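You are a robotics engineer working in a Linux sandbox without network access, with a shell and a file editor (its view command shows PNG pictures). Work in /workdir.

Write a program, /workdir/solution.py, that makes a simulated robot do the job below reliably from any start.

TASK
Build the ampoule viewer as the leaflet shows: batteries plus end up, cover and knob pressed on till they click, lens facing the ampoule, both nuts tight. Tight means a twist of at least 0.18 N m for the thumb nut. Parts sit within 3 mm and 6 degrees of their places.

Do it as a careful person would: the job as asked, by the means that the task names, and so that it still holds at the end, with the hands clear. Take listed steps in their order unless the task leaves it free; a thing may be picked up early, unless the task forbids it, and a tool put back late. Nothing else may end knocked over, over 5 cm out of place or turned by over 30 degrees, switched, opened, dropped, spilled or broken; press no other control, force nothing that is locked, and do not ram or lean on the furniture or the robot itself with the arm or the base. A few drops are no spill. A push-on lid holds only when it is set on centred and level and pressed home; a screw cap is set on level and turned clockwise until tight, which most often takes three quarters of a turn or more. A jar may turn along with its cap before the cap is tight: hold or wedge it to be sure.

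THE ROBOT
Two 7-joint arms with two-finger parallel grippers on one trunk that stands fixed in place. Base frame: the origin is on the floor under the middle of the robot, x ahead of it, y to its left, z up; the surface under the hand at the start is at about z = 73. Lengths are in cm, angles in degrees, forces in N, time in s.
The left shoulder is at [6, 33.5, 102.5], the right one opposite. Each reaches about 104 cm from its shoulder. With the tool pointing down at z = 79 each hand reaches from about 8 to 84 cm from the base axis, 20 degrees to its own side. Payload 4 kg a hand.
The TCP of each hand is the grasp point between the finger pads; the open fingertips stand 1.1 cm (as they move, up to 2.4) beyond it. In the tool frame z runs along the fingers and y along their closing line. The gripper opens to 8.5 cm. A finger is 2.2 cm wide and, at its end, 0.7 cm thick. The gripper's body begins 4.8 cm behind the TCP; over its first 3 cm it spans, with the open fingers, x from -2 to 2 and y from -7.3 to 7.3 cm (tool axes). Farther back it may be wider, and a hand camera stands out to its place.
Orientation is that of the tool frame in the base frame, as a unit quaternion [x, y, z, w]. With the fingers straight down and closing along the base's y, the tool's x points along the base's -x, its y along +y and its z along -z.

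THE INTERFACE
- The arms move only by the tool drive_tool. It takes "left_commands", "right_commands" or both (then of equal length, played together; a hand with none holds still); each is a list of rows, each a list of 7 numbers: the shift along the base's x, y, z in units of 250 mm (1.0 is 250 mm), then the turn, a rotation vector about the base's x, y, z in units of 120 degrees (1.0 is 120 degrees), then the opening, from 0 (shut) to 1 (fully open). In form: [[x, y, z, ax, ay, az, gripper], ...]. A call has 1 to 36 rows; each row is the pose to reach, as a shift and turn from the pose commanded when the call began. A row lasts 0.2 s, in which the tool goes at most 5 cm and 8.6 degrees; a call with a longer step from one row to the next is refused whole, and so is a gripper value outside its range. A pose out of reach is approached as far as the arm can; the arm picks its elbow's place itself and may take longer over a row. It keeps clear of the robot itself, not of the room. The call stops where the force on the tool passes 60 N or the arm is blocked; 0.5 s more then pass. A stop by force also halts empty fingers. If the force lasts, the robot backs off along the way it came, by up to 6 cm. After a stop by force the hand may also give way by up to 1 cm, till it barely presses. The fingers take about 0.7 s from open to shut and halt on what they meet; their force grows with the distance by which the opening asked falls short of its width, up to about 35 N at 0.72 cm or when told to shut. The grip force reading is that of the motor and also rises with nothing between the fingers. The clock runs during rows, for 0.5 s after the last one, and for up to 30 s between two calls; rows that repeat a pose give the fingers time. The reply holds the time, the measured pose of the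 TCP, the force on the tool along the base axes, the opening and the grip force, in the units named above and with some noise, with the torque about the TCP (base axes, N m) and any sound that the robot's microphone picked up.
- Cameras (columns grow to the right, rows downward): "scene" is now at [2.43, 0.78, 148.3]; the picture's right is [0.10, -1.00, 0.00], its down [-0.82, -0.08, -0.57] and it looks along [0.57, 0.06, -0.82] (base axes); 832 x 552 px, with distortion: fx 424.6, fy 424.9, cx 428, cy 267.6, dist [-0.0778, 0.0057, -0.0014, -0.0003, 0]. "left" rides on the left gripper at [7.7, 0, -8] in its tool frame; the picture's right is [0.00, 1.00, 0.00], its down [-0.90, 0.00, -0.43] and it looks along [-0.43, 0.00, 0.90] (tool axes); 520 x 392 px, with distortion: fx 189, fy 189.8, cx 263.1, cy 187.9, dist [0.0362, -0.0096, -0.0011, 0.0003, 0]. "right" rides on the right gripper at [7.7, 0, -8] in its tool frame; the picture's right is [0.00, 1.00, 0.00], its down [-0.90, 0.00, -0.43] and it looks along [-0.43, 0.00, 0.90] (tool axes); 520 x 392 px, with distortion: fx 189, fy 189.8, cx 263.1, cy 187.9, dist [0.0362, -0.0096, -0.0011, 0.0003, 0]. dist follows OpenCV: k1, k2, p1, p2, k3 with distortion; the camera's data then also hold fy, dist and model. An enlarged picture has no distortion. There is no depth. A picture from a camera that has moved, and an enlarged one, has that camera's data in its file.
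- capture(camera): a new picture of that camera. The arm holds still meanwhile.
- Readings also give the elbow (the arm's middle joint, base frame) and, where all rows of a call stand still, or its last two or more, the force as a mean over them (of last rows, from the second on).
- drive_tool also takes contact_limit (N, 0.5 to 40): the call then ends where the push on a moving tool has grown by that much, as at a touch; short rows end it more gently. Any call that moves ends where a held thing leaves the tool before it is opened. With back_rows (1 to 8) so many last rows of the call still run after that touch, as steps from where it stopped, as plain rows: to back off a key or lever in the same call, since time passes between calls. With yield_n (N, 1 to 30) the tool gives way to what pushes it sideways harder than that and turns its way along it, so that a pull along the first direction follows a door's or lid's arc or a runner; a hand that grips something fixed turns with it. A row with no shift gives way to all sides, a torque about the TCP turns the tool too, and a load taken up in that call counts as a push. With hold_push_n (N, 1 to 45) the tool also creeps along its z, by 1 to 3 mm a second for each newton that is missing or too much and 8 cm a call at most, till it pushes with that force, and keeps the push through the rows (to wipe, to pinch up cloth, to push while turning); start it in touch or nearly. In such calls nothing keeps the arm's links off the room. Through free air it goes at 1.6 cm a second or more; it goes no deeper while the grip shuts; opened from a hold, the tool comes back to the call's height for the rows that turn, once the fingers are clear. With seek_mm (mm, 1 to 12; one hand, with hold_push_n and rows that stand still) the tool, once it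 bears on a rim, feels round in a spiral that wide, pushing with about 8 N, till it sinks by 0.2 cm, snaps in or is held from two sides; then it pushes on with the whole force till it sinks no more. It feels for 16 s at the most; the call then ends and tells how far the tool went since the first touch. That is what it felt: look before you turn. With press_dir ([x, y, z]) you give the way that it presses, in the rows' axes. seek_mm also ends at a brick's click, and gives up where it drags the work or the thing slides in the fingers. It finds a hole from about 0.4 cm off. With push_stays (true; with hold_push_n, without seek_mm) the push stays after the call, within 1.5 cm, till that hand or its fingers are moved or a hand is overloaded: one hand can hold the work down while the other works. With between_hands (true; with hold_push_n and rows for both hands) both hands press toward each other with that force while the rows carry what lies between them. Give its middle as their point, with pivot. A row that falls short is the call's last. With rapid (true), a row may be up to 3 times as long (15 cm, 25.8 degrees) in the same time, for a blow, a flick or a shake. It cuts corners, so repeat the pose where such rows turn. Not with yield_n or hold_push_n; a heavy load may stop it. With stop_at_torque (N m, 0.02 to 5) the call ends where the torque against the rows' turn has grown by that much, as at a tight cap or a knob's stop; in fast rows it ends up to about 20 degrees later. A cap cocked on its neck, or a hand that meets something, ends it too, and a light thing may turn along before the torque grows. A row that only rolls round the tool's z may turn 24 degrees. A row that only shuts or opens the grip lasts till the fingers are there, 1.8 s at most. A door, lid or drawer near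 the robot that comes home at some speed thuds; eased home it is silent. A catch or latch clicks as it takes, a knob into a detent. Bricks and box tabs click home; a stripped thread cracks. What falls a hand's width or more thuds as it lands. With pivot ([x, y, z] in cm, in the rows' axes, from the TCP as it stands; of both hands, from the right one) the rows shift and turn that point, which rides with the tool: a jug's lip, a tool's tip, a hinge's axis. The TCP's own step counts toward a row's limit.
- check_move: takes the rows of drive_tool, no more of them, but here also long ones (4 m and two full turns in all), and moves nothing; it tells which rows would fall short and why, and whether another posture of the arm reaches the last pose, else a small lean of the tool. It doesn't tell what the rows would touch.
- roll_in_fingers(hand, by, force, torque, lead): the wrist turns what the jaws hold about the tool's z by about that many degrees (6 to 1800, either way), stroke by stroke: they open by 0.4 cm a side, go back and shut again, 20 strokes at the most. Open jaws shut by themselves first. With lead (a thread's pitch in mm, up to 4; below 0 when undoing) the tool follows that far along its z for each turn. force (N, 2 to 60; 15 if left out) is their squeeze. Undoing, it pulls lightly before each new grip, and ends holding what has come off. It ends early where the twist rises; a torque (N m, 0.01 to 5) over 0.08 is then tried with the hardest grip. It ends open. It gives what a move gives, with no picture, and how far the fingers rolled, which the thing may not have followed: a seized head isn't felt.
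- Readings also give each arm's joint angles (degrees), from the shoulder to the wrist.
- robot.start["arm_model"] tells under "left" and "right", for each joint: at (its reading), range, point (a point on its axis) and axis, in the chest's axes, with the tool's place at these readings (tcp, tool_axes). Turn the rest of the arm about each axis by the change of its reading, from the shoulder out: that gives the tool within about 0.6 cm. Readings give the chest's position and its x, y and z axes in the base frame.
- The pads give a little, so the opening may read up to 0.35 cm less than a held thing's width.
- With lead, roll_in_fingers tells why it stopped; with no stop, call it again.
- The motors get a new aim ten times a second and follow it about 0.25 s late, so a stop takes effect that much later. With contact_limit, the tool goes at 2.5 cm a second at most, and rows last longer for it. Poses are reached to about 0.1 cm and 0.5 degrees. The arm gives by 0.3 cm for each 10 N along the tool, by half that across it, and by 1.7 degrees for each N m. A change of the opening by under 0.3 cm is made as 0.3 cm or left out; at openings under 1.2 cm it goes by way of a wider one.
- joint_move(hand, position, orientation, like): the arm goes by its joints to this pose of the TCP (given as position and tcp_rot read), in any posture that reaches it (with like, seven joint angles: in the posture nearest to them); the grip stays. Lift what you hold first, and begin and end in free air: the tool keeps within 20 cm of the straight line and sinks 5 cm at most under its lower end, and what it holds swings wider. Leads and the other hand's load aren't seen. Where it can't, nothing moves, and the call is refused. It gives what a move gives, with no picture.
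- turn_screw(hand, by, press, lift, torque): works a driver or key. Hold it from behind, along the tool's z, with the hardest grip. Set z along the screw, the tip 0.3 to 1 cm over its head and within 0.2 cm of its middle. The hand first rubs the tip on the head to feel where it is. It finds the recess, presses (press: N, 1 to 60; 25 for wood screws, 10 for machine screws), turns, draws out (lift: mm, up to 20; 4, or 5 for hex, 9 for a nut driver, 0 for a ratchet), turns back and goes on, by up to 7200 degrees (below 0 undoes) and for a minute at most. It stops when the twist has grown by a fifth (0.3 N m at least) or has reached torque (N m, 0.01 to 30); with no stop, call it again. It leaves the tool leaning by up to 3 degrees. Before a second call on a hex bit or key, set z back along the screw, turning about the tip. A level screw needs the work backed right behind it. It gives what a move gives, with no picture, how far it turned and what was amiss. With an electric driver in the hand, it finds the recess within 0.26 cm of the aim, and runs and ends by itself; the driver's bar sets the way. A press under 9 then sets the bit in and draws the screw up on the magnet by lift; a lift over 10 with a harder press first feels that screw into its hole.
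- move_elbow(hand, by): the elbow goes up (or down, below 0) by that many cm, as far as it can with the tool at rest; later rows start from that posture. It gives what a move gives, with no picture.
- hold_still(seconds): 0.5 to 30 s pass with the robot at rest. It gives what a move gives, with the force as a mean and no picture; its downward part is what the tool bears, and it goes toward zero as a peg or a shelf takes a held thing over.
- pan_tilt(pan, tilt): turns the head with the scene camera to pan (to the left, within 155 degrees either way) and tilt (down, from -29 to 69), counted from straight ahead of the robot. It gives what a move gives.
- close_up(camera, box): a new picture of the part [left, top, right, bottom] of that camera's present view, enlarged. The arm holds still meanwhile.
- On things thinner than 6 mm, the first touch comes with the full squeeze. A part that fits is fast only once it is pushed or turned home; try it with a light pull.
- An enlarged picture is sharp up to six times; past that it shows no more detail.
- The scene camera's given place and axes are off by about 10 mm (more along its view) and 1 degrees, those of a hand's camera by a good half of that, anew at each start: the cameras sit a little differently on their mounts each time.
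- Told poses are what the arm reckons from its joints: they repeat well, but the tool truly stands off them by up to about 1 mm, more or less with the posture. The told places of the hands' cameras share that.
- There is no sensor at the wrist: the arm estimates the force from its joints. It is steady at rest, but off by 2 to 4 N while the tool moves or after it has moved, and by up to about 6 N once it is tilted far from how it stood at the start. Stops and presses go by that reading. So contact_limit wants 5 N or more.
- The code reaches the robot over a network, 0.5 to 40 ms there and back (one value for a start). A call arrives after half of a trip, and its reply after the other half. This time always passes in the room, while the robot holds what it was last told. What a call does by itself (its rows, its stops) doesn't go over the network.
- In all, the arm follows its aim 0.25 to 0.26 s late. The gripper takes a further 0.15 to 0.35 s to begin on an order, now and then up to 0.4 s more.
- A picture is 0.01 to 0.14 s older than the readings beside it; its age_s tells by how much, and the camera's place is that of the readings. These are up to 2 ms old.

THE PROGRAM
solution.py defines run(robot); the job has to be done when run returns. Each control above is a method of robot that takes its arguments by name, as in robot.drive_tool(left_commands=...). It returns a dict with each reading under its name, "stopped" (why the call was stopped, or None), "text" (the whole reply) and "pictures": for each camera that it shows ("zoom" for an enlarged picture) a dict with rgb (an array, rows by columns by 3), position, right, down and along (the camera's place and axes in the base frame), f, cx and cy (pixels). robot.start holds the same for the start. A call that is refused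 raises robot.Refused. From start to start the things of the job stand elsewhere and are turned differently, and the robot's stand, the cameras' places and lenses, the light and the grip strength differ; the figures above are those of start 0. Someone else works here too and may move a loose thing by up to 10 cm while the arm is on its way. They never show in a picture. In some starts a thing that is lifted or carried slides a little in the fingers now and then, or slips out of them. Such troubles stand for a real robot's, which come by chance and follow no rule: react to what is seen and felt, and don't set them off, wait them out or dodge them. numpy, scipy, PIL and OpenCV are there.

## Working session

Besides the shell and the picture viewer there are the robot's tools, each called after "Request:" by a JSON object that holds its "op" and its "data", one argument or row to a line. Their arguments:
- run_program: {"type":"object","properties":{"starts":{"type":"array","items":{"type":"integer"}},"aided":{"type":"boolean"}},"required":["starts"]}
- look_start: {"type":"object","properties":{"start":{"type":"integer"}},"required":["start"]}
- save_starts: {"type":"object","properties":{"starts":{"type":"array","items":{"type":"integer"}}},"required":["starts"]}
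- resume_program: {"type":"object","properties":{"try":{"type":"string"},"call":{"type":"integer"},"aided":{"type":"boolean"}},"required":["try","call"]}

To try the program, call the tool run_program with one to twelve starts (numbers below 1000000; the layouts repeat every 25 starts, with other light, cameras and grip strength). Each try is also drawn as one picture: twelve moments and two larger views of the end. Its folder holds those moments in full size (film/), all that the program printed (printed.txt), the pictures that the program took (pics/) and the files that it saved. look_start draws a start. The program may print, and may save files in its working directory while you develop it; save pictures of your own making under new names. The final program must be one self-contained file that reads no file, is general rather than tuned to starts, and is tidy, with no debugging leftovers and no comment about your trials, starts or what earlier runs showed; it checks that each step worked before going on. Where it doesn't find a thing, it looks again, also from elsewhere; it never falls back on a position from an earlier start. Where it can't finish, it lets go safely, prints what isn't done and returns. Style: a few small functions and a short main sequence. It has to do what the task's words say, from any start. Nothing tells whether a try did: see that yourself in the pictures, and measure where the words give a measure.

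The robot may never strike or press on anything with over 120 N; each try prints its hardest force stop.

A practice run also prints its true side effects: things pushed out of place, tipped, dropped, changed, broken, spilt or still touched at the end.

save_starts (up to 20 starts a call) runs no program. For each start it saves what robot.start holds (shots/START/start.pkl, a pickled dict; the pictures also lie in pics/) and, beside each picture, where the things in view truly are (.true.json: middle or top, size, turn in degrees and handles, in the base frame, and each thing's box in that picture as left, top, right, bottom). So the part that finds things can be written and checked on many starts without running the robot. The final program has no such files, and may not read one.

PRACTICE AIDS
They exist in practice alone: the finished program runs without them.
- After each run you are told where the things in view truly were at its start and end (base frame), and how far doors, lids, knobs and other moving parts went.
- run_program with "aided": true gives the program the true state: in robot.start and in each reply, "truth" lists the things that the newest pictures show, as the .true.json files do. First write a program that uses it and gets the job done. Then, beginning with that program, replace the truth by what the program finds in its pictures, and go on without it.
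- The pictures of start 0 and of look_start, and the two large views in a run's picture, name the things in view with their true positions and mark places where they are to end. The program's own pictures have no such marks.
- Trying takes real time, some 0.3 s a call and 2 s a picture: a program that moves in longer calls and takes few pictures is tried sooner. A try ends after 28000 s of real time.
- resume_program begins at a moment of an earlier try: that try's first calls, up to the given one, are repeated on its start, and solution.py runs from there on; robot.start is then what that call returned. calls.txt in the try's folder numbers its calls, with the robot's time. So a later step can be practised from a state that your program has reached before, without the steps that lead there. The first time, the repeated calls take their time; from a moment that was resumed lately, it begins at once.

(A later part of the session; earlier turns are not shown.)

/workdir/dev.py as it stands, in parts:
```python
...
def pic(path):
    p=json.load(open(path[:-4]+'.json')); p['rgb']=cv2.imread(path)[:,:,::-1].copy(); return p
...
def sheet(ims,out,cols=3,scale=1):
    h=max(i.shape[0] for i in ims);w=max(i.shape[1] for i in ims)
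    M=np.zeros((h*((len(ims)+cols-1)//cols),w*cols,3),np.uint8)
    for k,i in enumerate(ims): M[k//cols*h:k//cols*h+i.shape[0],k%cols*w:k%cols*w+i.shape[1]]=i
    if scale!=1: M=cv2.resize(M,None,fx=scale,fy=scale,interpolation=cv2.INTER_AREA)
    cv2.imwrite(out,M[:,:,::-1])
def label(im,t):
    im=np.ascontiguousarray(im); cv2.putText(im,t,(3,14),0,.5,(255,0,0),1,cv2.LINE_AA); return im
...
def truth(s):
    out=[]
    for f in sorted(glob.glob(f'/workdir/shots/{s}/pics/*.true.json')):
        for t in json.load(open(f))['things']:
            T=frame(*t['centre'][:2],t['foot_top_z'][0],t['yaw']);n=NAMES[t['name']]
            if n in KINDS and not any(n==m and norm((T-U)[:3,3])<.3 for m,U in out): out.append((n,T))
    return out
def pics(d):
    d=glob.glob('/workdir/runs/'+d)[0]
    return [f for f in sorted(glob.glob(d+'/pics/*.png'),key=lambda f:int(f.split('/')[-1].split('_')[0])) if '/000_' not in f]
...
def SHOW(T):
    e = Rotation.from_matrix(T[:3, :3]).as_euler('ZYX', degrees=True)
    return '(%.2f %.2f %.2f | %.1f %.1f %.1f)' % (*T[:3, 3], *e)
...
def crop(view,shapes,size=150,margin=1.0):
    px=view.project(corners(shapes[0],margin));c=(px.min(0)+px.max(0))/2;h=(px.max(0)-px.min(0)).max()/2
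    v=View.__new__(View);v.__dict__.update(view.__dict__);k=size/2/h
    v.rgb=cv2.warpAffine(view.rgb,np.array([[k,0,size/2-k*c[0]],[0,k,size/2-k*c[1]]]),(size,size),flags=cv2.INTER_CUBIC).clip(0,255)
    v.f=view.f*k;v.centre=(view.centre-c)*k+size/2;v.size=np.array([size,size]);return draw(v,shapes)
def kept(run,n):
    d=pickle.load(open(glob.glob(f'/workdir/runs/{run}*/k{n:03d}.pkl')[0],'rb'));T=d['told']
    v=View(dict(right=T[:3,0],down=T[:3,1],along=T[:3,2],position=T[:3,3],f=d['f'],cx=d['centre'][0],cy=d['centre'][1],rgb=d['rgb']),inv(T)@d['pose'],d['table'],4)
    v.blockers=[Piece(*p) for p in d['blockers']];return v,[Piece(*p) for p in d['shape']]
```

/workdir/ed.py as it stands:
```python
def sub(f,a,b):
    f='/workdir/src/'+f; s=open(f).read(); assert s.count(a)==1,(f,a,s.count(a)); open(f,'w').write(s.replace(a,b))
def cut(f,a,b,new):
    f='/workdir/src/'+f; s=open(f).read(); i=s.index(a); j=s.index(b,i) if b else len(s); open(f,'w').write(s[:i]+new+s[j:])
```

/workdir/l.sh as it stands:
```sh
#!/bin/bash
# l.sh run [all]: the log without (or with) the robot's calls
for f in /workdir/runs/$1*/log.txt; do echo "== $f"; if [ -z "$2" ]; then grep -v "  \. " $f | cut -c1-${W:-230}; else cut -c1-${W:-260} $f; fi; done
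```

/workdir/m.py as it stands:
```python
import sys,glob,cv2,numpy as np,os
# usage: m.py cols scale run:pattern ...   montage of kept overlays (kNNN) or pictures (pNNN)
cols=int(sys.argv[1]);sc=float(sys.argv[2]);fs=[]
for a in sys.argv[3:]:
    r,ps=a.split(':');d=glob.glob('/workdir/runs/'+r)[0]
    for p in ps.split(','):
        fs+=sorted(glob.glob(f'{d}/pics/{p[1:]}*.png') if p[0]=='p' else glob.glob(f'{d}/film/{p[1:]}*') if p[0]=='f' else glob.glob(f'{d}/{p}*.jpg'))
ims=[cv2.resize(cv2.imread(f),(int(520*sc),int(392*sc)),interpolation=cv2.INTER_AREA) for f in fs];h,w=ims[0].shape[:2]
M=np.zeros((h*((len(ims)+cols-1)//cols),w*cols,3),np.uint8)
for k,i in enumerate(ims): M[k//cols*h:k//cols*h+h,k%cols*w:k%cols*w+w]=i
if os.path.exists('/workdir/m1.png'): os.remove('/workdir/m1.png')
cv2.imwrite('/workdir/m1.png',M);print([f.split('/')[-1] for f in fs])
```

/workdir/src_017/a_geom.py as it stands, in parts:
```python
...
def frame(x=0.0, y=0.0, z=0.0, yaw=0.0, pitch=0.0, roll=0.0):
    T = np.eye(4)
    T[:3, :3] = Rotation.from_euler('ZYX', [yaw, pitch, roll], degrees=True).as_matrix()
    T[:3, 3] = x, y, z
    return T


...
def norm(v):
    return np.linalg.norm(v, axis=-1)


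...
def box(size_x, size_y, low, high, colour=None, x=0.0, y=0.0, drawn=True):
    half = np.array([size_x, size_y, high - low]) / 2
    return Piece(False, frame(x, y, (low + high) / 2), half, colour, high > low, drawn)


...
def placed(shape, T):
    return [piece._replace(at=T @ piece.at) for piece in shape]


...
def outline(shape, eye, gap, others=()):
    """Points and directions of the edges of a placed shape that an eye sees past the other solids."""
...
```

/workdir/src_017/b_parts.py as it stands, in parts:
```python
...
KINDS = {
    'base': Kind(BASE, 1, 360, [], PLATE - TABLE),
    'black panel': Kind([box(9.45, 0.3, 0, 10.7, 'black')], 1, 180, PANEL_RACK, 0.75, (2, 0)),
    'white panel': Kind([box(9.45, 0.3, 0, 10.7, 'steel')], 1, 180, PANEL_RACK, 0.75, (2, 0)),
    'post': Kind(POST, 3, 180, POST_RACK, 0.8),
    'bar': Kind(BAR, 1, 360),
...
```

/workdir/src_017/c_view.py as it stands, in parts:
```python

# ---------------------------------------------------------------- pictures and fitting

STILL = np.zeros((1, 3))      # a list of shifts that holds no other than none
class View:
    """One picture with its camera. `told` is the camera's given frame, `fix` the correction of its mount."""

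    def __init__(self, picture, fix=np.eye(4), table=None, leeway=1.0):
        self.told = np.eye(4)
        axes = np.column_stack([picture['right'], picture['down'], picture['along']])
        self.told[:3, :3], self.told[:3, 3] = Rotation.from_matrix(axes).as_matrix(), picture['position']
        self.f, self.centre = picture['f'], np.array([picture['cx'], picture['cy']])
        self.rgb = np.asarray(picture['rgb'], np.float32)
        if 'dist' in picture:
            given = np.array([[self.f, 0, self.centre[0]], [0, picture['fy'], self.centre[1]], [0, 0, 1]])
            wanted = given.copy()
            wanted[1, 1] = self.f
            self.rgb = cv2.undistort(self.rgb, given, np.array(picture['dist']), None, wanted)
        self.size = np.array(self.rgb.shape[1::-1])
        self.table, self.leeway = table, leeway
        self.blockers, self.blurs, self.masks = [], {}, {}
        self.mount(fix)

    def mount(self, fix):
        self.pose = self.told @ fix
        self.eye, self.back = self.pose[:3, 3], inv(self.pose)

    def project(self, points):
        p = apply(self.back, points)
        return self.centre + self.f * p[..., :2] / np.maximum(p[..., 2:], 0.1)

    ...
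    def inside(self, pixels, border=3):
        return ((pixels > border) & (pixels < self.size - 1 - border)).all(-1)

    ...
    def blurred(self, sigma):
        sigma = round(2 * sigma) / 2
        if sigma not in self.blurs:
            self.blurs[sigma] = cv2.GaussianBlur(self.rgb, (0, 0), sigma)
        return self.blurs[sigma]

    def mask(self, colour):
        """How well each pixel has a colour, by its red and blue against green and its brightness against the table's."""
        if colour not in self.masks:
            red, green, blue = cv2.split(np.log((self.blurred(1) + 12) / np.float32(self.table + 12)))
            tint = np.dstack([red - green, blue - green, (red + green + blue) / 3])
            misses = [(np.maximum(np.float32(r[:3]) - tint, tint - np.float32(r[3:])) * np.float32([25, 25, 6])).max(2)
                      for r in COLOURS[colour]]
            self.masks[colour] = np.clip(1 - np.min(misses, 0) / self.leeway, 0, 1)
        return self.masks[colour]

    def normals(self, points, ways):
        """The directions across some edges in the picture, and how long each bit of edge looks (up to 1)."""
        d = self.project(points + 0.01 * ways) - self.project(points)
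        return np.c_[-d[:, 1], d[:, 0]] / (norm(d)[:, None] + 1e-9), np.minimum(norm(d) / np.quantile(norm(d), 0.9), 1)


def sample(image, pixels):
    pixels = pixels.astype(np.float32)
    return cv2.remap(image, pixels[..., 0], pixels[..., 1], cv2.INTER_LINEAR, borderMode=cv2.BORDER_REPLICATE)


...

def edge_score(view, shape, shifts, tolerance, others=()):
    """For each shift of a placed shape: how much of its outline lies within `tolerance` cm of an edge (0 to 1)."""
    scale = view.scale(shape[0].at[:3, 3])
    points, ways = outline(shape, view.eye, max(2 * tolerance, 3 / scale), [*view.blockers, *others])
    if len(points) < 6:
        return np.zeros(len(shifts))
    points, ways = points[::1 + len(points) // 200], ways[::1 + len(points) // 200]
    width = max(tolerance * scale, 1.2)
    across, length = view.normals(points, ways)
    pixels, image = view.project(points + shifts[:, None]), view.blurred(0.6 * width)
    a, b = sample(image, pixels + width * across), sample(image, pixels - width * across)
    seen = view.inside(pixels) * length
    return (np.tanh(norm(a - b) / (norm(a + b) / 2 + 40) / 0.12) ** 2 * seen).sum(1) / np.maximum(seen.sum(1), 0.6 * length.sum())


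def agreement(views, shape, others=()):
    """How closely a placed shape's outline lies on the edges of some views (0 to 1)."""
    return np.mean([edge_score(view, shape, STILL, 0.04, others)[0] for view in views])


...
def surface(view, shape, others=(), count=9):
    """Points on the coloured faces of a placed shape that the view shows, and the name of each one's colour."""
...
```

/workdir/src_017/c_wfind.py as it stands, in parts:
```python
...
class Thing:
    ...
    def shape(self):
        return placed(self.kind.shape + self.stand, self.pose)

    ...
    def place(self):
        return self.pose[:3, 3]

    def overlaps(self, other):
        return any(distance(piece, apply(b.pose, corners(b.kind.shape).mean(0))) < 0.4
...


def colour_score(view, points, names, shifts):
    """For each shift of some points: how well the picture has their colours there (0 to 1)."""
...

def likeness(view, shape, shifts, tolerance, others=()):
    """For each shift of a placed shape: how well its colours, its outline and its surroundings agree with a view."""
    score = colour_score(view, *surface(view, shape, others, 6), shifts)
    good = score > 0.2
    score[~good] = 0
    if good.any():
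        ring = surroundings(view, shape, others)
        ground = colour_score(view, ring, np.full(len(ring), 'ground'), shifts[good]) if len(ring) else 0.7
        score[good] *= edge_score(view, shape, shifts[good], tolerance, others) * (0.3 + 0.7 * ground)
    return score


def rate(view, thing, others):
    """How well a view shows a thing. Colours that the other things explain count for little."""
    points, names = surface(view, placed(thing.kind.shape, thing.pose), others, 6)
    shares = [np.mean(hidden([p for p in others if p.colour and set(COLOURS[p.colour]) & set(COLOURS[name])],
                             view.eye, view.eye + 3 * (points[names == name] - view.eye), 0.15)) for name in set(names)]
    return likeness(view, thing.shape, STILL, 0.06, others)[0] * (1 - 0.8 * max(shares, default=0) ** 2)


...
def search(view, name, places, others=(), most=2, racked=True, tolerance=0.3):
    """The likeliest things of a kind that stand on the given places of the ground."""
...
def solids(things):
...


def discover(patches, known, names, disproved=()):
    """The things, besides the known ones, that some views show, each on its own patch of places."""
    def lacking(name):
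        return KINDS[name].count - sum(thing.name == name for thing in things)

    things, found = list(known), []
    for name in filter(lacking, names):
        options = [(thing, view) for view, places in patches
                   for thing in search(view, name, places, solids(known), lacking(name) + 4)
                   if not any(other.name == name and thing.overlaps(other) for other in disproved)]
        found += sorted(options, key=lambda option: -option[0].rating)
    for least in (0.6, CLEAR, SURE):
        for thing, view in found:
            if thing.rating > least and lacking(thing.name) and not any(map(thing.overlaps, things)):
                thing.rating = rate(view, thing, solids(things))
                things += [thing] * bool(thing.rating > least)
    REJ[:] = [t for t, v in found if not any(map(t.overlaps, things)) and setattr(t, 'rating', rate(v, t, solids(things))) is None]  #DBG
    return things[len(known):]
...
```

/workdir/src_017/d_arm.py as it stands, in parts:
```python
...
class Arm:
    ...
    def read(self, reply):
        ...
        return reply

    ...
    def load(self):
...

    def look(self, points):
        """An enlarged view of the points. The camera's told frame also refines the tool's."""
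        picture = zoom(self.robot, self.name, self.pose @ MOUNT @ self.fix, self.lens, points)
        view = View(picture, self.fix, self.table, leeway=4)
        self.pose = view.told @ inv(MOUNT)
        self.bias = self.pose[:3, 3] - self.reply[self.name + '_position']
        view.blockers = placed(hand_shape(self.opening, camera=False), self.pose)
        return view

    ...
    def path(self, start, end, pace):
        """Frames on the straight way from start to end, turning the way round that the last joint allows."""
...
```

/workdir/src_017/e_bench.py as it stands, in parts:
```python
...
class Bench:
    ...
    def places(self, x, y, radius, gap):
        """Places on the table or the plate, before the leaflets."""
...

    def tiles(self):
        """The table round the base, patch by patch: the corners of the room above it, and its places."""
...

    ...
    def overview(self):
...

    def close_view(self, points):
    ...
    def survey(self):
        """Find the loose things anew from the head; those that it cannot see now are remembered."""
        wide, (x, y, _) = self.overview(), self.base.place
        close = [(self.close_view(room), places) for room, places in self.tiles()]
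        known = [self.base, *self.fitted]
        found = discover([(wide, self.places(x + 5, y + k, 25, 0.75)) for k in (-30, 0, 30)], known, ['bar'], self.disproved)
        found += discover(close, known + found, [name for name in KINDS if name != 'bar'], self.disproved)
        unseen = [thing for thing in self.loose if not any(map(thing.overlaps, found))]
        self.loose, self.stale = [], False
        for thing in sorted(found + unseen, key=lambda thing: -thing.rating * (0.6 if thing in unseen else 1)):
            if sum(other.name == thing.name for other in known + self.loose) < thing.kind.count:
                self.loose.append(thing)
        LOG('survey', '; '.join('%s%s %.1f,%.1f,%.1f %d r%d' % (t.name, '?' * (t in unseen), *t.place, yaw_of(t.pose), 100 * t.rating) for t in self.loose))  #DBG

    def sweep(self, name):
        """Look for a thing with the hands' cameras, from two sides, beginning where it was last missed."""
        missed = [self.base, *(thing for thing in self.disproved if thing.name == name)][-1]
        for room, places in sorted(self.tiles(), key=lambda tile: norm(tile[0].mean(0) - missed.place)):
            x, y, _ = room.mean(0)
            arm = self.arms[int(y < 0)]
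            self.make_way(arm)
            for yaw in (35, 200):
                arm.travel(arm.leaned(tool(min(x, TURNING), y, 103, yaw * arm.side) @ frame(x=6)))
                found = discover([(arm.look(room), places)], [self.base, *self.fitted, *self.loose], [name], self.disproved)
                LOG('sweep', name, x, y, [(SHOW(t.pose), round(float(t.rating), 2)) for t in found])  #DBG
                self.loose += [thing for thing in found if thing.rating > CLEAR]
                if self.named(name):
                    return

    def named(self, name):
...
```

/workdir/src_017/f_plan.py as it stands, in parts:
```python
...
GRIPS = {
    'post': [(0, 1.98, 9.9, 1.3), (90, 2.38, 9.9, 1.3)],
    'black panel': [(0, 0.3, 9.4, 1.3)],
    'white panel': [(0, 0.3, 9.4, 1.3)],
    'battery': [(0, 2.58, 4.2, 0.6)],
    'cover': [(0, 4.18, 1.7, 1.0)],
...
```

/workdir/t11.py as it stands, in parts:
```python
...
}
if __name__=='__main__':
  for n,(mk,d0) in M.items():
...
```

View /workdir/m1.png

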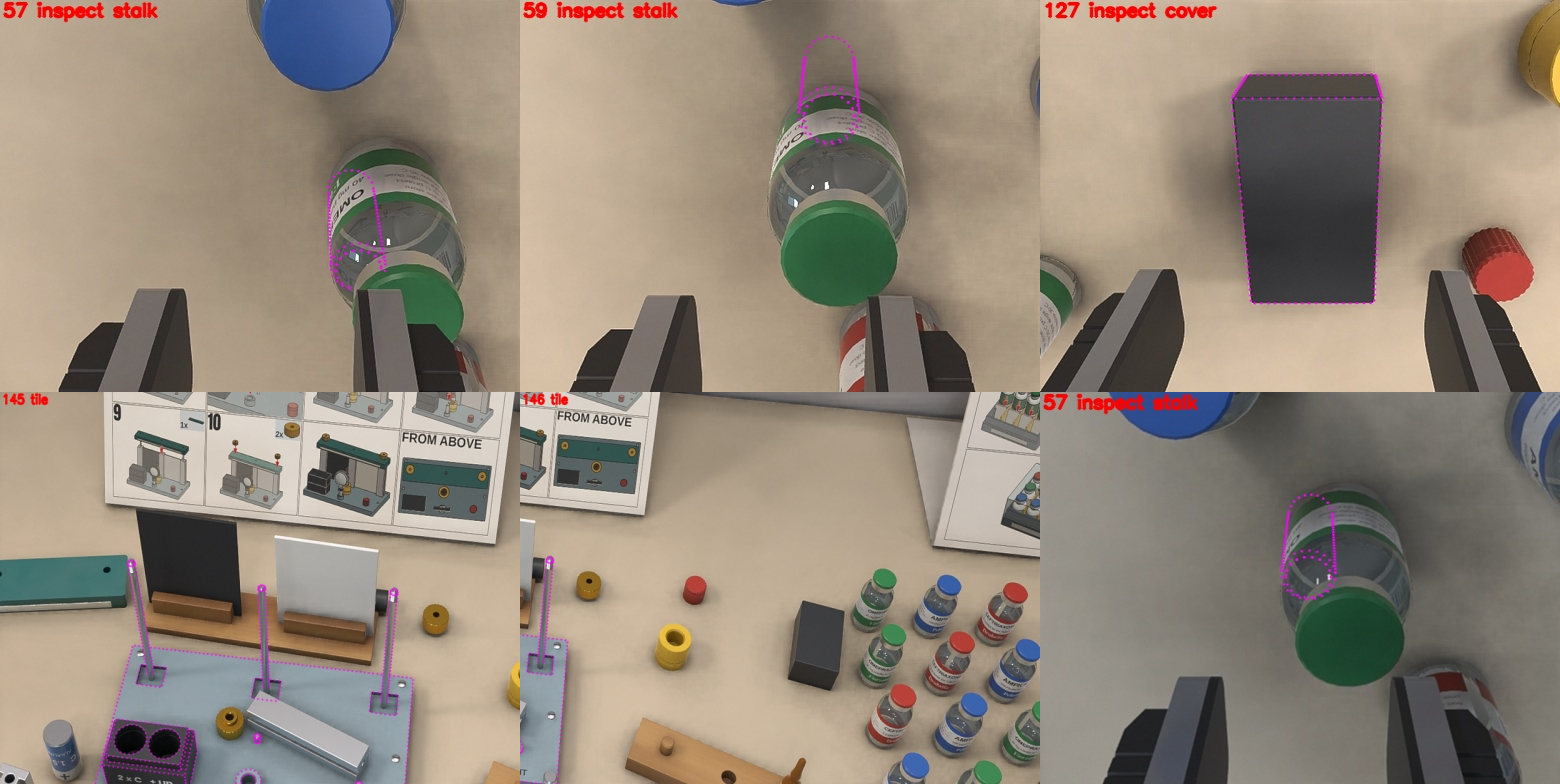

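```bash
cd /workdir; python3 - <<'E'
import glob,re,collections
d=collections.defaultdict(list)
for f in sorted(glob.glob('runs/01[678]*/log.txt')):
    L=[l for l in open(f) if '  . ' not in l]
    for i,l in enumerate(L):
        m=re.search(r'inspect ([a-z ]+) \(.*\) ([0-9.]+) \[',l)
        if m:
            ok=i+1<len(L) and 'gripped' in L[i+1] and not (i+2<len(L) and 'missed' in L[i+2])
            d[m[1]].append((float(m[2]),ok))
for k,v in d.items():
    print(k,'gripped:',sorted(round(r,2) for r,o in v if o)[:8],'n',sum(o for r,o in v),'| others',sorted(round(r,2) for r,o in v if not o))
E
for s in 017_start34 017_start30 016_start30; do W=900 ./l.sh $s | grep -E "survey" | grep -o "stalk[^;]*"; done; grep -h "survey" runs/01[678]*/log.txt | grep -o "stalk[^;]*" | awk '{print $NF}' | tr '\n' ' '
```

```text
post gripped: [0.42, 0.48, 0.52, 0.56, 0.56, 0.57, 0.59, 0.6] n 65 | others [0.34, 0.53, 0.66, 0.72]
black panel gripped: [0.48, 0.52, 0.53, 0.53, 0.54, 0.54, 0.55, 0.56] n 21 | others []
white panel gripped: [0.41, 0.41, 0.5, 0.53, 0.55, 0.57, 0.57, 0.59] n 15 | others [0.07]
lens gripped: [0.66, 0.71, 0.74, 0.81, 0.82, 0.83, 0.84, 0.85] n 20 | others [0.79, 0.85]
battery gripped: [0.53, 0.54, 0.63, 0.63, 0.64, 0.64, 0.66, 0.66] n 34 | others [0.0, 0.19, 0.2, 0.2, 0.71]
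knob gripped: [0.84, 0.85, 0.86, 0.86, 0.86, 0.87, 0.87, 0.88] n 18 | others []
cover gripped: [0.83, 0.86, 0.86, 0.89, 0.91, 0.91, 0.91, 0.92] n 20 | others [0.87, 0.94]
stalk gripped: [0.34, 0.39, 0.4, 0.4, 0.42, 0.48, 0.53, 0.53] n 17 | others [0.28, 0.33, 0.35, 0.35, 0.37, 0.39, 0.41]
cup gripped: [0.66, 0.66, 0.66, 0.69, 0.69, 0.7, 0.73, 0.74] n 18 | others [0.0, 0.0]
ampoule gripped: [0.57, 0.59, 0.6, 0.6, 0.6, 0.61, 0.61, 0.62] n 18 | others []
bar gripped: [0.47, 0.59, 0.61, 0.61, 0.62, 0.63, 0.69, 0.78] n 13 | others [0.23, 0.92]
nut gripped: [0.78, 0.79, 0.82, 0.82, 0.84, 0.84, 0.84, 0.84] n 50 | others [0.0, 0.0]
stalk 43.9,25.7,73.0 0 r61
stalk 46.1,-0.1,73.0 0 r50
stalk 46.1,-0.1,73.0 0 r49
stalk 48.3,-45.7,73.0 0 r48
stalk 74.2,-14.2,73.0 0 r78
stalk 47.3,-6.6,74.6 0 r47
stalk 48.2,-45.7,73.0 0 r44
stalk 74.2,-14.2,73.0 0 r78
r69 r62 r80 r79 r79 r78 r77 r77 r73 r75 r74 r74 r75 r75 r75 r74 r47 r44 r78 r73 r73 r51 r48 r65 r48 r65 r64 r63 r43 r64 r72 r72 r73 r78 r77 r73 r73 r74 r75 r75 r75 r75 r74 r75 r72 r71 r48 r78 r51 r62 r78 r78 r79 r61 r50 r49 r75 r75 r40 r66 r73 r72 r71 r46 r65 r46 
```

```bash
cd /workdir; grep -H "inspect stalk" runs/01[678]*/log.txt | sed -E 's#runs/([0-9]+_start[0-9]+)/log.txt:\[([0-9]+)\].*\) ([0-9.]+) \[.*#\1 \2 \3#' | sort -k3 -n | head -40 > a.txt; cat a.txt | tr '\n' ';'; python3 m.py 4 .75 $(awk '{printf "%s:k%03d_ ", $1,$2}' a.txt | tr ' ' '\n' | grep -v -E "018_start5[59]" | head -12 | tr '\n' ' ')
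```

```text
016_start30 32 0.285;018_start55 57 0.331;017_start34 235 0.344;018_start59 57 0.347;018_start55 55 0.351;018_start59 63 0.374;017_start26 241 0.391;018_start59 59 0.391;017_start35 222 0.395;017_start36 218 0.403;018_start59 61 0.415;018_start51 55 0.42;016_start31 208 0.483;017_start29 216 0.53;017_start30 217 0.532;016_start30 309 0.598;018_start50 55 0.629;017_start32 221 0.678;018_start53 55 0.689;017_start33 249 0.711;018_start57 55 0.713;016_start25 224 0.756;017_start27 216 0.765;016_start27 322 0.833;['k032_inspect_stalk.jpg', 'k235_inspect_stalk.jpg', 'k241_inspect_stalk.jpg', 'k222_inspect_stalk.jpg', 'k218_inspect_stalk.jpg', 'k055_inspect_stalk.jpg', 'k208_inspect_stalk.jpg', 'k216_inspect_stalk.jpg', 'k217_inspect_stalk.jpg', 'k309_inspect_stalk.jpg', 'k055_inspect_stalk.jpg', 'k221_inspect_stalk.jpg']
```

View /workdir/m1.png

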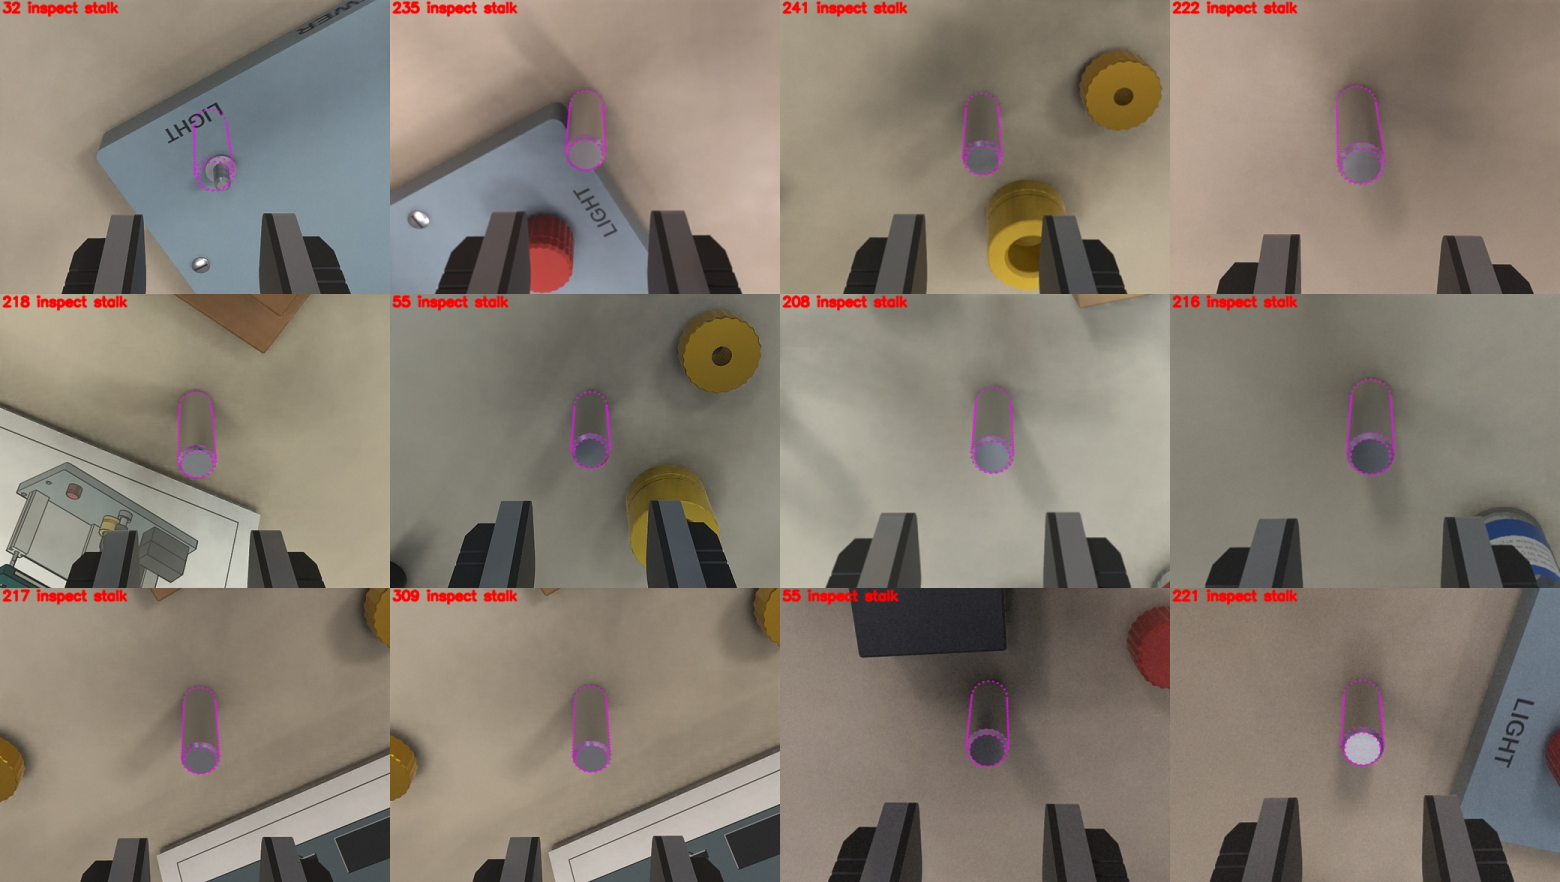

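```bash
cd /workdir; cat > t17.py <<'E'
from dev import *
import re,collections
def crisp(view, shape, others=(), k=0.05, tol=0.06, far=3):
    scale = view.scale(shape[0].at[:3, 3])
    points, ways = outline(shape, view.eye, max(2 * tol, 3 / scale), [*view.blockers, *others])
    width = max(tol * scale, 1.2)
    across, length = view.normals(points, ways)
    pixels, image = view.project(points)[None], view.blurred(0.6 * width)
    def con(o):
        a, b = sample(image, pixels + (o+1)*width * across), sample(image, pixels +(o-1)* width * across)
        return norm(a - b) / (norm(a + b) / 2 + 40)
    seen = view.inside(pixels) * length
    c=con(0); n=(con(far)+con(-far))/2
    return ((np.tanh(c/(k+2*n)) ** 2 * seen).sum(1) / np.maximum(seen.sum(1), 0.6 * length.sum()))[0]
d=collections.defaultdict(list)
for f in sorted(glob.glob('runs/01[678]*/log.txt')):
    L=[l for l in open(f) if '  . ' not in l]
    for i,l in enumerate(L):
        m=re.search(r'\[(\d+)\] inspect ([a-z ]+) \(.*\) ([0-9.]+) \[',l)
        if m and (m[2] in('stalk','post','white panel') or float(m[3])<.5):
            ok=i+1<len(L) and 'gripped' in L[i+1] and not (i+2<len(L) and 'missed' in L[i+2])
            v,sh=kept(f.split('/')[1],int(m[1]))
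            e=edge_score(v,sh,STILL,.06)[0]
            d[m[2]].append((float(m[3]),ok,e,*[crisp(v,sh,k=k,far=far) for k,far in ((.03,3),(.05,3),(.03,4),(.02,5))]))
for k,v in d.items():
    print(k)
    for r in sorted(v)[:16]: print('  ',r[1],np.round(np.array([r[0],*r[2:]]),2), np.round(r[0]/max(r[2],.01)*np.array(r[3:]),2))
E
python3 t17.py
```

```text
post
   False [0.34 0.49 0.5  0.48 0.4  0.33] [0.34 0.33 0.28 0.23]
   True [0.42 0.55 0.6  0.54 0.61 0.66] [0.46 0.42 0.47 0.51]
   True [0.48 0.57 0.62 0.56 0.64 0.7 ] [0.52 0.47 0.54 0.58]
   True [0.52 0.57 0.64 0.58 0.65 0.69] [0.58 0.53 0.59 0.63]
   False [0.53 0.59 0.6  0.55 0.63 0.67] [0.54 0.49 0.56 0.6 ]
   True [0.56 0.61 0.68 0.63 0.73 0.74] [0.62 0.58 0.67 0.68]
   True [0.56 0.62 0.66 0.6  0.66 0.68] [0.59 0.54 0.6  0.61]
   True [0.57 0.6  0.57 0.54 0.66 0.69] [0.54 0.5  0.62 0.64]
   True [0.59 0.65 0.67 0.61 0.67 0.71] [0.61 0.56 0.61 0.64]
   True [0.6  0.61 0.64 0.6  0.69 0.73] [0.63 0.59 0.68 0.71]
   True [0.6  0.64 0.7  0.64 0.79 0.8 ] [0.65 0.6  0.73 0.75]
   True [0.6  0.62 0.72 0.67 0.76 0.74] [0.7  0.65 0.74 0.72]
   True [0.6  0.62 0.67 0.62 0.71 0.71] [0.66 0.61 0.69 0.7 ]
   True [0.61 0.62 0.69 0.64 0.73 0.72] [0.68 0.63 0.73 0.72]
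   True [0.61 0.65 0.73 0.67 0.78 0.77] [0.68 0.63 0.73 0.72]
   True [0.62 0.64 0.71 0.66 0.77 0.75] [0.68 0.64 0.74 0.72]
white panel
   False [0.06 0.26 0.23 0.2  0.28 0.31] [0.06 0.05 0.07 0.08]
   True [0.41 0.37 0.37 0.33 0.38 0.37] [0.4  0.36 0.42 0.41]
   True [0.41 0.41 0.43 0.4  0.4  0.39] [0.43 0.4  0.4  0.39]
   True [0.5  0.5  0.56 0.52 0.56 0.5 ] [0.56 0.52 0.56 0.5 ]
   True [0.53 0.53 0.58 0.54 0.58 0.56] [0.58 0.54 0.58 0.56]
   True [0.55 0.55 0.65 0.61 0.62 0.55] [0.65 0.61 0.61 0.55]
   True [0.57 0.57 0.6  0.56 0.58 0.55] [0.6  0.56 0.58 0.55]
   True [0.57 0.57 0.6  0.58 0.6  0.58] [0.6  0.58 0.6  0.58]
   True [0.59 0.59 0.61 0.56 0.63 0.61] [0.61 0.56 0.64 0.61]
   True [0.59 0.54 0.55 0.52 0.55 0.53] [0.61 0.57 0.61 0.58]
   True [0.6  0.6  0.59 0.56 0.56 0.61] [0.59 0.56 0.56 0.61]
   True [0.63 0.63 0.66 0.62 0.66 0.65] [0.66 0.62 0.66 0.65]
   True [0.64 0.58 0.62 0.57 0.62 0.63] [0.68 0.63 0.69 0.7 ]
   True [0.64 0.59 0.59 0.57 0.6  0.58] [0.64 0.62 0.65 0.63]
   True [0.67 0.67 0.67 0.64 0.69 0.66] [0.67 0.64 0.69 0.66]
   True [0.68 0.68 0.66 0.63 0.67 0.65] [0.66 0.63 0.67 0.65]
stalk
   False [0.28 0.28 0.23 0.2  0.23 0.27] [0.23 0.2  0.23 0.27]
   False [0.33 0.37 0.31 0.27 0.31 0.33] [0.28 0.25 0.28 0.3 ]
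   True [0.34 0.34 0.47 0.38 0.57 0.68] [0.47 0.38 0.57 0.68]
   False [0.35 0.44 0.36 0.32 0.37 0.43] [0.28 0.25 0.29 0.34]
   False [0.35 0.41 0.3  0.27 0.34 0.4 ] [0.26 0.23 0.29 0.35]
   False [0.37 0.39 0.3  0.28 0.28 0.3 ] [0.29 0.27 0.28 0.29]
   False [0.39 0.4  0.32 0.29 0.29 0.32] [0.3  0.28 0.28 0.31]
   True [0.39 0.39 0.54 0.46 0.62 0.74] [0.54 0.46 0.62 0.74]
   True [0.4  0.4  0.53 0.46 0.57 0.62] [0.53 0.46 0.57 0.62]
   True [0.4  0.4  0.5  0.42 0.59 0.68] [0.5  0.42 0.59 0.68]
   False [0.42 0.47 0.35 0.32 0.37 0.42] [0.31 0.28 0.33 0.38]
   True [0.42 0.42 0.49 0.42 0.64 0.73] [0.49 0.42 0.64 0.73]
   True [0.48 0.44 0.57 0.51 0.64 0.72] [0.63 0.56 0.71 0.79]
   True [0.53 0.58 0.58 0.53 0.7  0.76] [0.53 0.48 0.64 0.7 ]
   True [0.53 0.53 0.58 0.54 0.67 0.77] [0.58 0.54 0.67 0.77]
   True [0.6  0.54 0.58 0.54 0.67 0.77] [0.64 0.59 0.74 0.84]
cup
   False [0.   0.01 0.04 0.02 0.04 0.07] [0. 0. 0. 0.]
   False [0.   0.01 0.05 0.03 0.05 0.07] [0. 0. 0. 0.]
battery
   False [0.   0.01 0.05 0.02 0.05 0.08] [0. 0. 0. 0.]
   False [0.19 0.52 0.42 0.38 0.41 0.45] [0.15 0.14 0.15 0.17]
   False [0.2  0.52 0.41 0.38 0.41 0.43] [0.15 0.14 0.15 0.16]
   False [0.2  0.52 0.42 0.39 0.41 0.45] [0.16 0.15 0.16 0.17]
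bar
   False [0.23 0.27 0.29 0.26 0.31 0.34] [0.25 0.22 0.26 0.29]
   True [0.47 0.82 0.96 0.92 0.95 0.97] [0.55 0.52 0.54 0.55]
nut
   False [0.   0.   0.02 0.01 0.02 0.03] [0. 0. 0. 0.]
   False [0.   0.   0.02 0.01 0.02 0.03] [0. 0. 0. 0.]
black panel
   True [0.48 0.48 0.52 0.47 0.49 0.49] [0.52 0.47 0.49 0.49]
```

```bash
cd /workdir; cat > t18.py <<'E'
"""first survey of stored runs, against the truth"""
from dev import *
import re,multiprocessing as mp
def num(s): 
    a=[float(x) for x in s.replace('|',' ').split()]; return frame(*a)
class Fake:
    def __init__(s,d,k):
        s.L=pics(d); s.k=k; s.start={'pictures':{'scene':pic(s.L[k])}}
    def capture(s,**k): s.k+=1; return {'pictures':{'scene':pic(s.L[s.k-1])}}
    def close_up(s,**k): s.k+=1; return {'pictures':{'zoom':pic(s.L[s.k-1])}}
def bench_of(d,which=1):
    log=open(glob.glob('runs/'+d)[0]+'/log.txt').read()
    L=pics(d); sc=[i for i,f in enumerate(L[:-6]) if f.endswith('scene.png') and all(g.endswith('zoom.png') and abs(json.load(open(g[:-4]+'.json'))['position'][2]-148)<8 for g in L[i+1:i+7])]
    b=Bench.__new__(Bench); b.robot=Fake(d,sc[which-1 if which>0 else which]); b.arms=[]; b.lens=b.robot.start['pictures']['scene']
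    b.fix=num(re.findall(r'scene fix \((.*?)\)',log)[-1]); b.base=Thing('base',num(re.findall(r'calib \w+ \(.*?\) \((.*?)\)',log)[-1]))
    b.fitted,b.loose,b.disproved,b.racks,b.dropped=[],[],[],[],set()
    return b
def one(d):
    import dev; dev.LOG=lambda *a:None
    b=bench_of(d); t0=time.process_time(); b.survey(); tr=truth(int(d.split('start')[1])%25); out=[]
    for t in b.loose:
        if t.name in GRIPS:
            e=min([norm((T-t.pose)[:2,3]) for n,T in tr if n==t.name]+[99])
            if e>1 or t.rating<.55: out.append('%s%s r%d'%('FALSE(%.0f,%.0f) '%tuple(t.place[:2])*int(e>1),t.name,100*t.rating))
    for n,T in tr:
        if not any(t.name==n and norm((T-t.pose)[:2,3])<1 for t in b.loose): out.append('miss %s(%.0f,%.0f)'%(n,*T[:2,3]))
    return '%s %.0fs vials %d | '%(d,time.process_time()-t0,len(b.named('vial')))+'; '.join(out)
if __name__=='__main__':
    D=[os.path.basename(d) for d in sorted(glob.glob('runs/01[678]*'))]
    with mp.Pool(os.cpu_count()) as p: print('\n'.join(p.map(one,D)))
E
nproc; ls shots | tr '\n' ' '; OMP_NUM_THREADS=1 OPENBLAS_NUM_THREADS=1 python3 t18.py
```

```text
2
0 1 10 11 2 3 4 5 6 7 8 9 016_start25 26s vials 4 | miss lens(54,9)
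016_start27 26s vials 4 | miss battery(74,19); miss cup(74,13); miss lens(75,1)
016_start28 28s vials 4 | battery r42
016_start30 27s vials 4 | FALSE(47,-7) stalk r47; miss stalk(74,-14); miss knob(75,3)
016_start31 28s vials 4 | miss battery(75,3)
016_start32 29s vials 4 | 
017_start26 27s vials 4 | bar r50
017_start27 26s vials 4 | miss battery(74,19); miss cup(74,13); miss lens(75,1)
017_start28 27s vials 4 | 
017_start29 28s vials 4 | 
017_start30 27s vials 4 | FALSE(48,-46) stalk r48; miss stalk(74,-14); miss knob(75,3)
017_start32 28s vials 4 | bar r49
017_start33 28s vials 4 | lens r46; miss cup(74,-3)
017_start34 28s vials 4 | FALSE(44,26) stalk r62; miss stalk(46,-0)
017_start35 28s vials 4 | post r40
017_start36 28s vials 4 | FALSE(85,-22) stalk r41; lens r39; miss stalk(75,16)
018_start50 28s vials 4 | miss lens(54,9)
018_start51 27s vials 4 | bar r50
018_start53 27s vials 4 | 
018_start55 25s vials 4 | FALSE(48,-45) stalk r43; miss stalk(74,-14); miss knob(75,3)
018_start57 28s vials 4 | 
018_start59 27s vials 4 | ampoule r48; FALSE(48,-36) stalk r44; white panel r36; miss stalk(46,-0)
```

```bash
cd /workdir; python3 - <<'E'
from ed import *
cut('c_view.py','def edge_score','def agreement','''def edge_score(view, shape, shifts, tolerance, others=(), faint=False):
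    """For each shift of a placed shape: how much of its outline lies within `tolerance` cm of an edge (0 to 1).
    With `faint`, an edge counts by how much it stands out from the picture on either side of it."""
    def contrast(off):
        a, b = (sample(image, pixels + (off + side) * width * across) for side in (1, -1))
        return norm(a - b) / (norm(a + b) / 2 + 40)

    scale = view.scale(shape[0].at[:3, 3])
    points, ways = outline(shape, view.eye, max(2 * tolerance, 3 / scale), [*view.blockers, *others])
    if len(points) < 6:
        return np.zeros(len(shifts))
    points, ways = points[::1 + len(points) // 200], ways[::1 + len(points) // 200]
    width = max(tolerance * scale, 1.2)
    across, length = view.normals(points, ways)
    pixels, image = view.project(points + shifts[:, None]), view.blurred(0.6 * width)
    seen = view.inside(pixels) * length
    edged = np.tanh(contrast(0) / (0.03 + contrast(4) + contrast(-4) if faint else 0.12)) ** 2
    return (edged * seen).sum(1) / np.maximum(seen.sum(1), 0.6 * length.sum())


''')
sub('c_wfind.py',"edge_score(view, shape, shifts[good], tolerance, others) *","edge_score(view, shape, shifts[good], tolerance, others, len(shifts) == 1) *")
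sub('e_bench.py',"known, ['bar'], self.disproved)","known, ['bar', 'vial'], self.disproved)")
sub('e_bench.py',"if name != 'bar'], self.disproved)","if name not in ('bar', 'vial')], self.disproved)")
E
sed -i "s/D=\[os.path.basename(d) for d in sorted(glob.glob('runs\/01\[678\]\*'))\]/D=sys.argv[1:] or [os.path.basename(d) for d in sorted(glob.glob('runs\/01[678]*'))]/" t18.py; export OMP_NUM_THREADS=1 OPENBLAS_NUM_THREADS=1; python3 t18.py 016_start25 016_start28 016_start30 017_start26 017_start33 017_start34 017_start35 017_start36 018_start59 017_start27
```

```text
016_start25 30s vials 9 | post r48; miss lens(54,9); miss knob(68,-25)
016_start28 31s vials 9 | ampoule r52; miss battery(48,4); miss knob(72,-14)
016_start30 29s vials 8 | FALSE(47,-7) stalk r40; miss stalk(74,-14); miss knob(75,3)
017_start26 30s vials 9 | ampoule r51; bar r44; miss knob(50,-22)
017_start33 29s vials 9 | ampoule r54; post r52; lens r33; miss cup(74,-3); miss knob(76,-16)
017_start34 29s vials 9 | post r49; post r49; post r49; FALSE(50,58) stalk r36; miss stalk(46,-0); miss knob(70,-14)
017_start35 29s vials 8 | post r48; post r46; post r41
017_start36 29s vials 9 | bar r49; post r48; FALSE(68,6) post r48; FALSE(47,28) stalk r45; lens r34; miss post(43,26); miss stalk(75,16); miss knob(64,-16)
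018_start59 27s vials 9 | FALSE(68,12) post r48; FALSE(44,19) stalk r46; ampoule r41; white panel r39; miss post(39,18); miss stalk(46,-0); miss knob(70,-14)
017_start27 25s vials 9 | miss battery(74,19); miss cup(74,13); miss lens(75,1); miss knob(45,-23)
```

```bash
cd /workdir; python3 - <<'E'
from ed import *
sub('c_wfind.py',"edge_score(view, shape, shifts[good], tolerance, others, len(shifts) == 1) *","edge_score(view, shape, shifts[good], tolerance, others, faint) *")
sub('c_wfind.py',"def likeness(view, shape, shifts, tolerance, others=()):","def likeness(view, shape, shifts, tolerance, others=(), faint=False):")
sub('c_wfind.py',"STILL, 0.06, others)[0]","STILL, 0.06, others, view.near)[0]")
sub('c_view.py',"table=None, leeway=1.0):","table=None, near=False):")
sub('c_view.py',"self.table, self.leeway = table, leeway","self.table, self.near = table, near")
sub('c_view.py',"np.min(misses, 0) / self.leeway","np.min(misses, 0) / (4 if self.near else 1)")
sub('c_view.py','''`fix` the correction of its mount."""''','''`fix` the correction of its mount.
    A hand's camera is `near`: it shows faint edges well, but colours in the hand's own shade."""''')
sub('d_arm.py',"leeway=4","near=True")
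cut('c_wfind.py','def discover','    for least in','''def discover(searches, known, disproved):
    """The things besides the known ones that some views show; each name has its list of views, each with its places."""
    def lacking(name):
        return KINDS[name].count - sum(thing.name == name for thing in things)

    things, found = list(known), []
    for name in filter(lacking, searches):
        options = [(thing, view) for view, places in searches[name]
                   for thing in search(view, name, places, solids(known), lacking(name) + 4)
                   if not any(other.name == name and thing.overlaps(other) for other in disproved)]
        found += sorted(options, key=lambda option: -option[0].rating)
''')
cut('e_bench.py',"        wide, (x, y, _) = self.overview()","        unseen =",'''        view, (x, y, _) = self.overview(), self.base.place
        wide = [(view, self.places(x + 5, y + k, 25, 0.75)) for k in (-30, 0, 30)]
        close = [(self.close_view(room), places) for room, places in self.tiles()]
        known = [self.base, *self.fitted]
        found = discover({name: close for name in KINDS} | {'bar': wide, 'vial': close + wide}, known, self.disproved)
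''')
sub('e_bench.py',"discover([(arm.look(room), places)], [self.base, *self.fitted, *self.loose], [name], self.disproved)","discover({name: [(arm.look(room), places)]}, [self.base, *self.fitted, *self.loose], self.disproved)")
E
sed -i "s/d\['table'\],4)/d['table'],True)/" dev.py
python3 --version
cat > t19.py <<'E'
from t18 import *
ims=[]
for d in ('016_start25','018_start50','017_start33','017_start36'):
    b=bench_of(d); b.overview(); close=[(b.close_view(r),p) for r,p in b.tiles()]
    T=[T for n,T in truth(int(d.split('start')[1])%25) if n=='lens'][0]
    v,pl=min(close,key=lambda c:norm(c[1]-T[:3,3]).min())
    t=Thing('lens',T); print(d,SHOW(T),rate(v,t,b.base.shape),likeness(v,t.shape,STILL,.3),colour_score(v,*surface(v,t.shape,(),6),STILL),[(SHOW(x.pose),x.rating) for x in search(v,'lens',pl,b.base.shape,5)])
    ims.append(crop(v,[t.shape],380,2))
sheet(ims,'m1.png',4)
E
python3 t19.py
```

```text
Python 3.13.15
016_start25 (53.90 9.30 74.60 | -17.0 0.0 0.0) 0.445316723766684 [0.457] [0.578] [('(53.92 9.34 74.60 | 163.0 -0.0 0.0)', np.float64(0.6521437551975164)), ('(72.56 12.43 73.00 | 9.8 0.0 0.0)', np.float64(0.26168470096324353)), ('(70.98 12.52 73.00 | -0.3 0.0 0.0)', np.float64(0.0)), ('(75.02 12.85 73.00 | 9.5 -0.0 -0.0)', np.float64(0.42573448665251273)), ('(53.63 8.09 74.60 | 162.3 -0.0 0.0)', np.float64(0.26341359861488917))]
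018_start50 (53.90 9.30 74.60 | -17.0 0.0 0.0) 0.4604908032402696 [0.512] [0.663] [('(54.05 9.29 74.60 | 163.0 -0.0 0.0)', np.float64(0.6424282927081978)), ('(71.71 20.49 73.00 | 5.5 -0.0 -0.0)', np.float64(0.20349568593956904)), ('(73.03 20.93 73.00 | 5.9 -0.0 -0.0)', np.float64(0.15778009005716515)), ('(74.39 21.38 73.00 | 6.7 -0.0 -0.0)', np.float64(0.17783734491366063)), ('(71.96 12.24 73.00 | 9.4 0.0 -0.0)', np.float64(0.3220233370684167))]
017_start33 (44.60 8.00 73.00 | 151.0 0.0 0.0) 0.7607753978438818 [0.793] [1.] [('(44.69 7.94 73.00 | 1.2 0.0 -0.0)', np.float64(0.46861989270464516)), ('(48.19 12.88 74.60 | -1.2 -0.0 0.0)', np.float64(0.0)), ('(48.15 18.98 74.60 | 11.7 -0.0 0.0)', np.float64(0.1310088354523337)), ('(47.29 18.89 73.00 | 16.2 -0.0 -0.0)', np.float64(0.2427076706127387)), ('(46.00 6.84 73.00 | 14.0 -0.0 -0.0)', np.float64(0.3778468565379483))]
017_start36 (40.10 -6.40 73.00 | -44.0 0.0 0.0) 0.844406205586163 [0.768] [1.] [('(40.12 -6.46 73.00 | -0.5 -0.0 -0.0)', np.float64(0.39564946035812176)), ('(48.09 12.92 74.60 | -4.4 0.0 -0.0)', np.float64(0.0)), ('(48.04 18.88 74.60 | 11.0 0.0 -0.0)', np.float64(0.0)), ('(47.67 18.99 73.00 | 15.2 -0.0 -0.0)', np.float64(0.280622457160781)), ('(38.94 -5.08 73.00 | -10.7 -0.0 -0.0)', np.float64(0.19324145035040685))]
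```

View /workdir/m1.png

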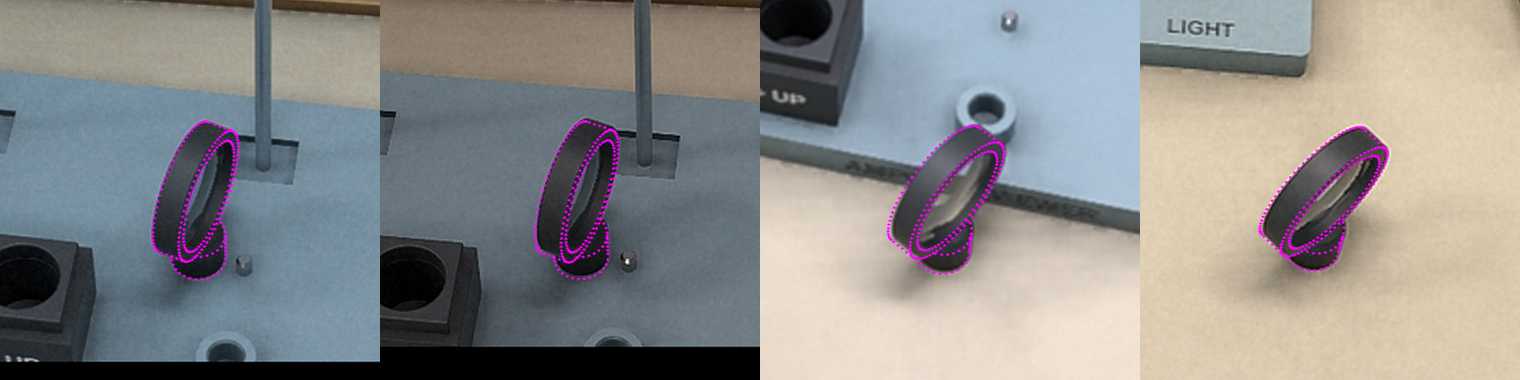

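```bash
cd /workdir; cat > t20.py <<'E'
from t18 import *
END={50:[('post',56.9,38,75.4),('battery',67.4,28.2,74.3),('stalk',62.2,-14.2,73.6),('lens',56.4,11.1,75.4),('ampoule',48.8,-9.9,73.7),('nut',56.2,7.4,75.9),('knob',58.2,-14.3,74.1)],
51:[('battery',62,27.7,74.3),('cup',66.8,-9.3,74.6),('stalk',63.2,-17.9,73.6),('ampoule',48.3,-9.8,78.3)],
53:[('stalk',64.5,-10.5,75.2),('lens',57.5,-10.5,75.4),('knob',69.9,-16,74.1)],
55:[('battery',63.4,8.3,74.3),('cup',53.9,11.1,76.2),('lens',43.1,-25.1,73.8),('ampoule',47,-22.7,73.7)],
57:[('post',57.1,21.7,74),('battery',72.3,13.2,74.3),('cup',64.4,-18.1,74.6),('stalk',39.6,-15.3,73.6),('lens',51.5,-29.6,75.2),('knob',54.1,-9.7,75.5)],
59:[('post',54,8,75.6),('battery',49.7,29.3,75.5),('lens',70.5,5.4,74.1),('nut',54.5,15.1,75.3)]}
if __name__=='__main__':
  ims=[]
  for s,L in END.items():
    b=bench_of(f'018_start{s}',-1); b.overview(); close=[(b.close_view(r),p) for r,p in b.tiles()]
    for n,*p in L:
        v,pl=min(close,key=lambda c:norm(c[1].mean(0)-p))
        im=crop(v,[placed([box(.02,.02,0,.02)],frame(*p))],220,4.2); ims.append(label(im,f'{s} {n}'))
  sheet(ims,'m1.png',7)
E
python3 t20.py
```

```text
(no output)
```

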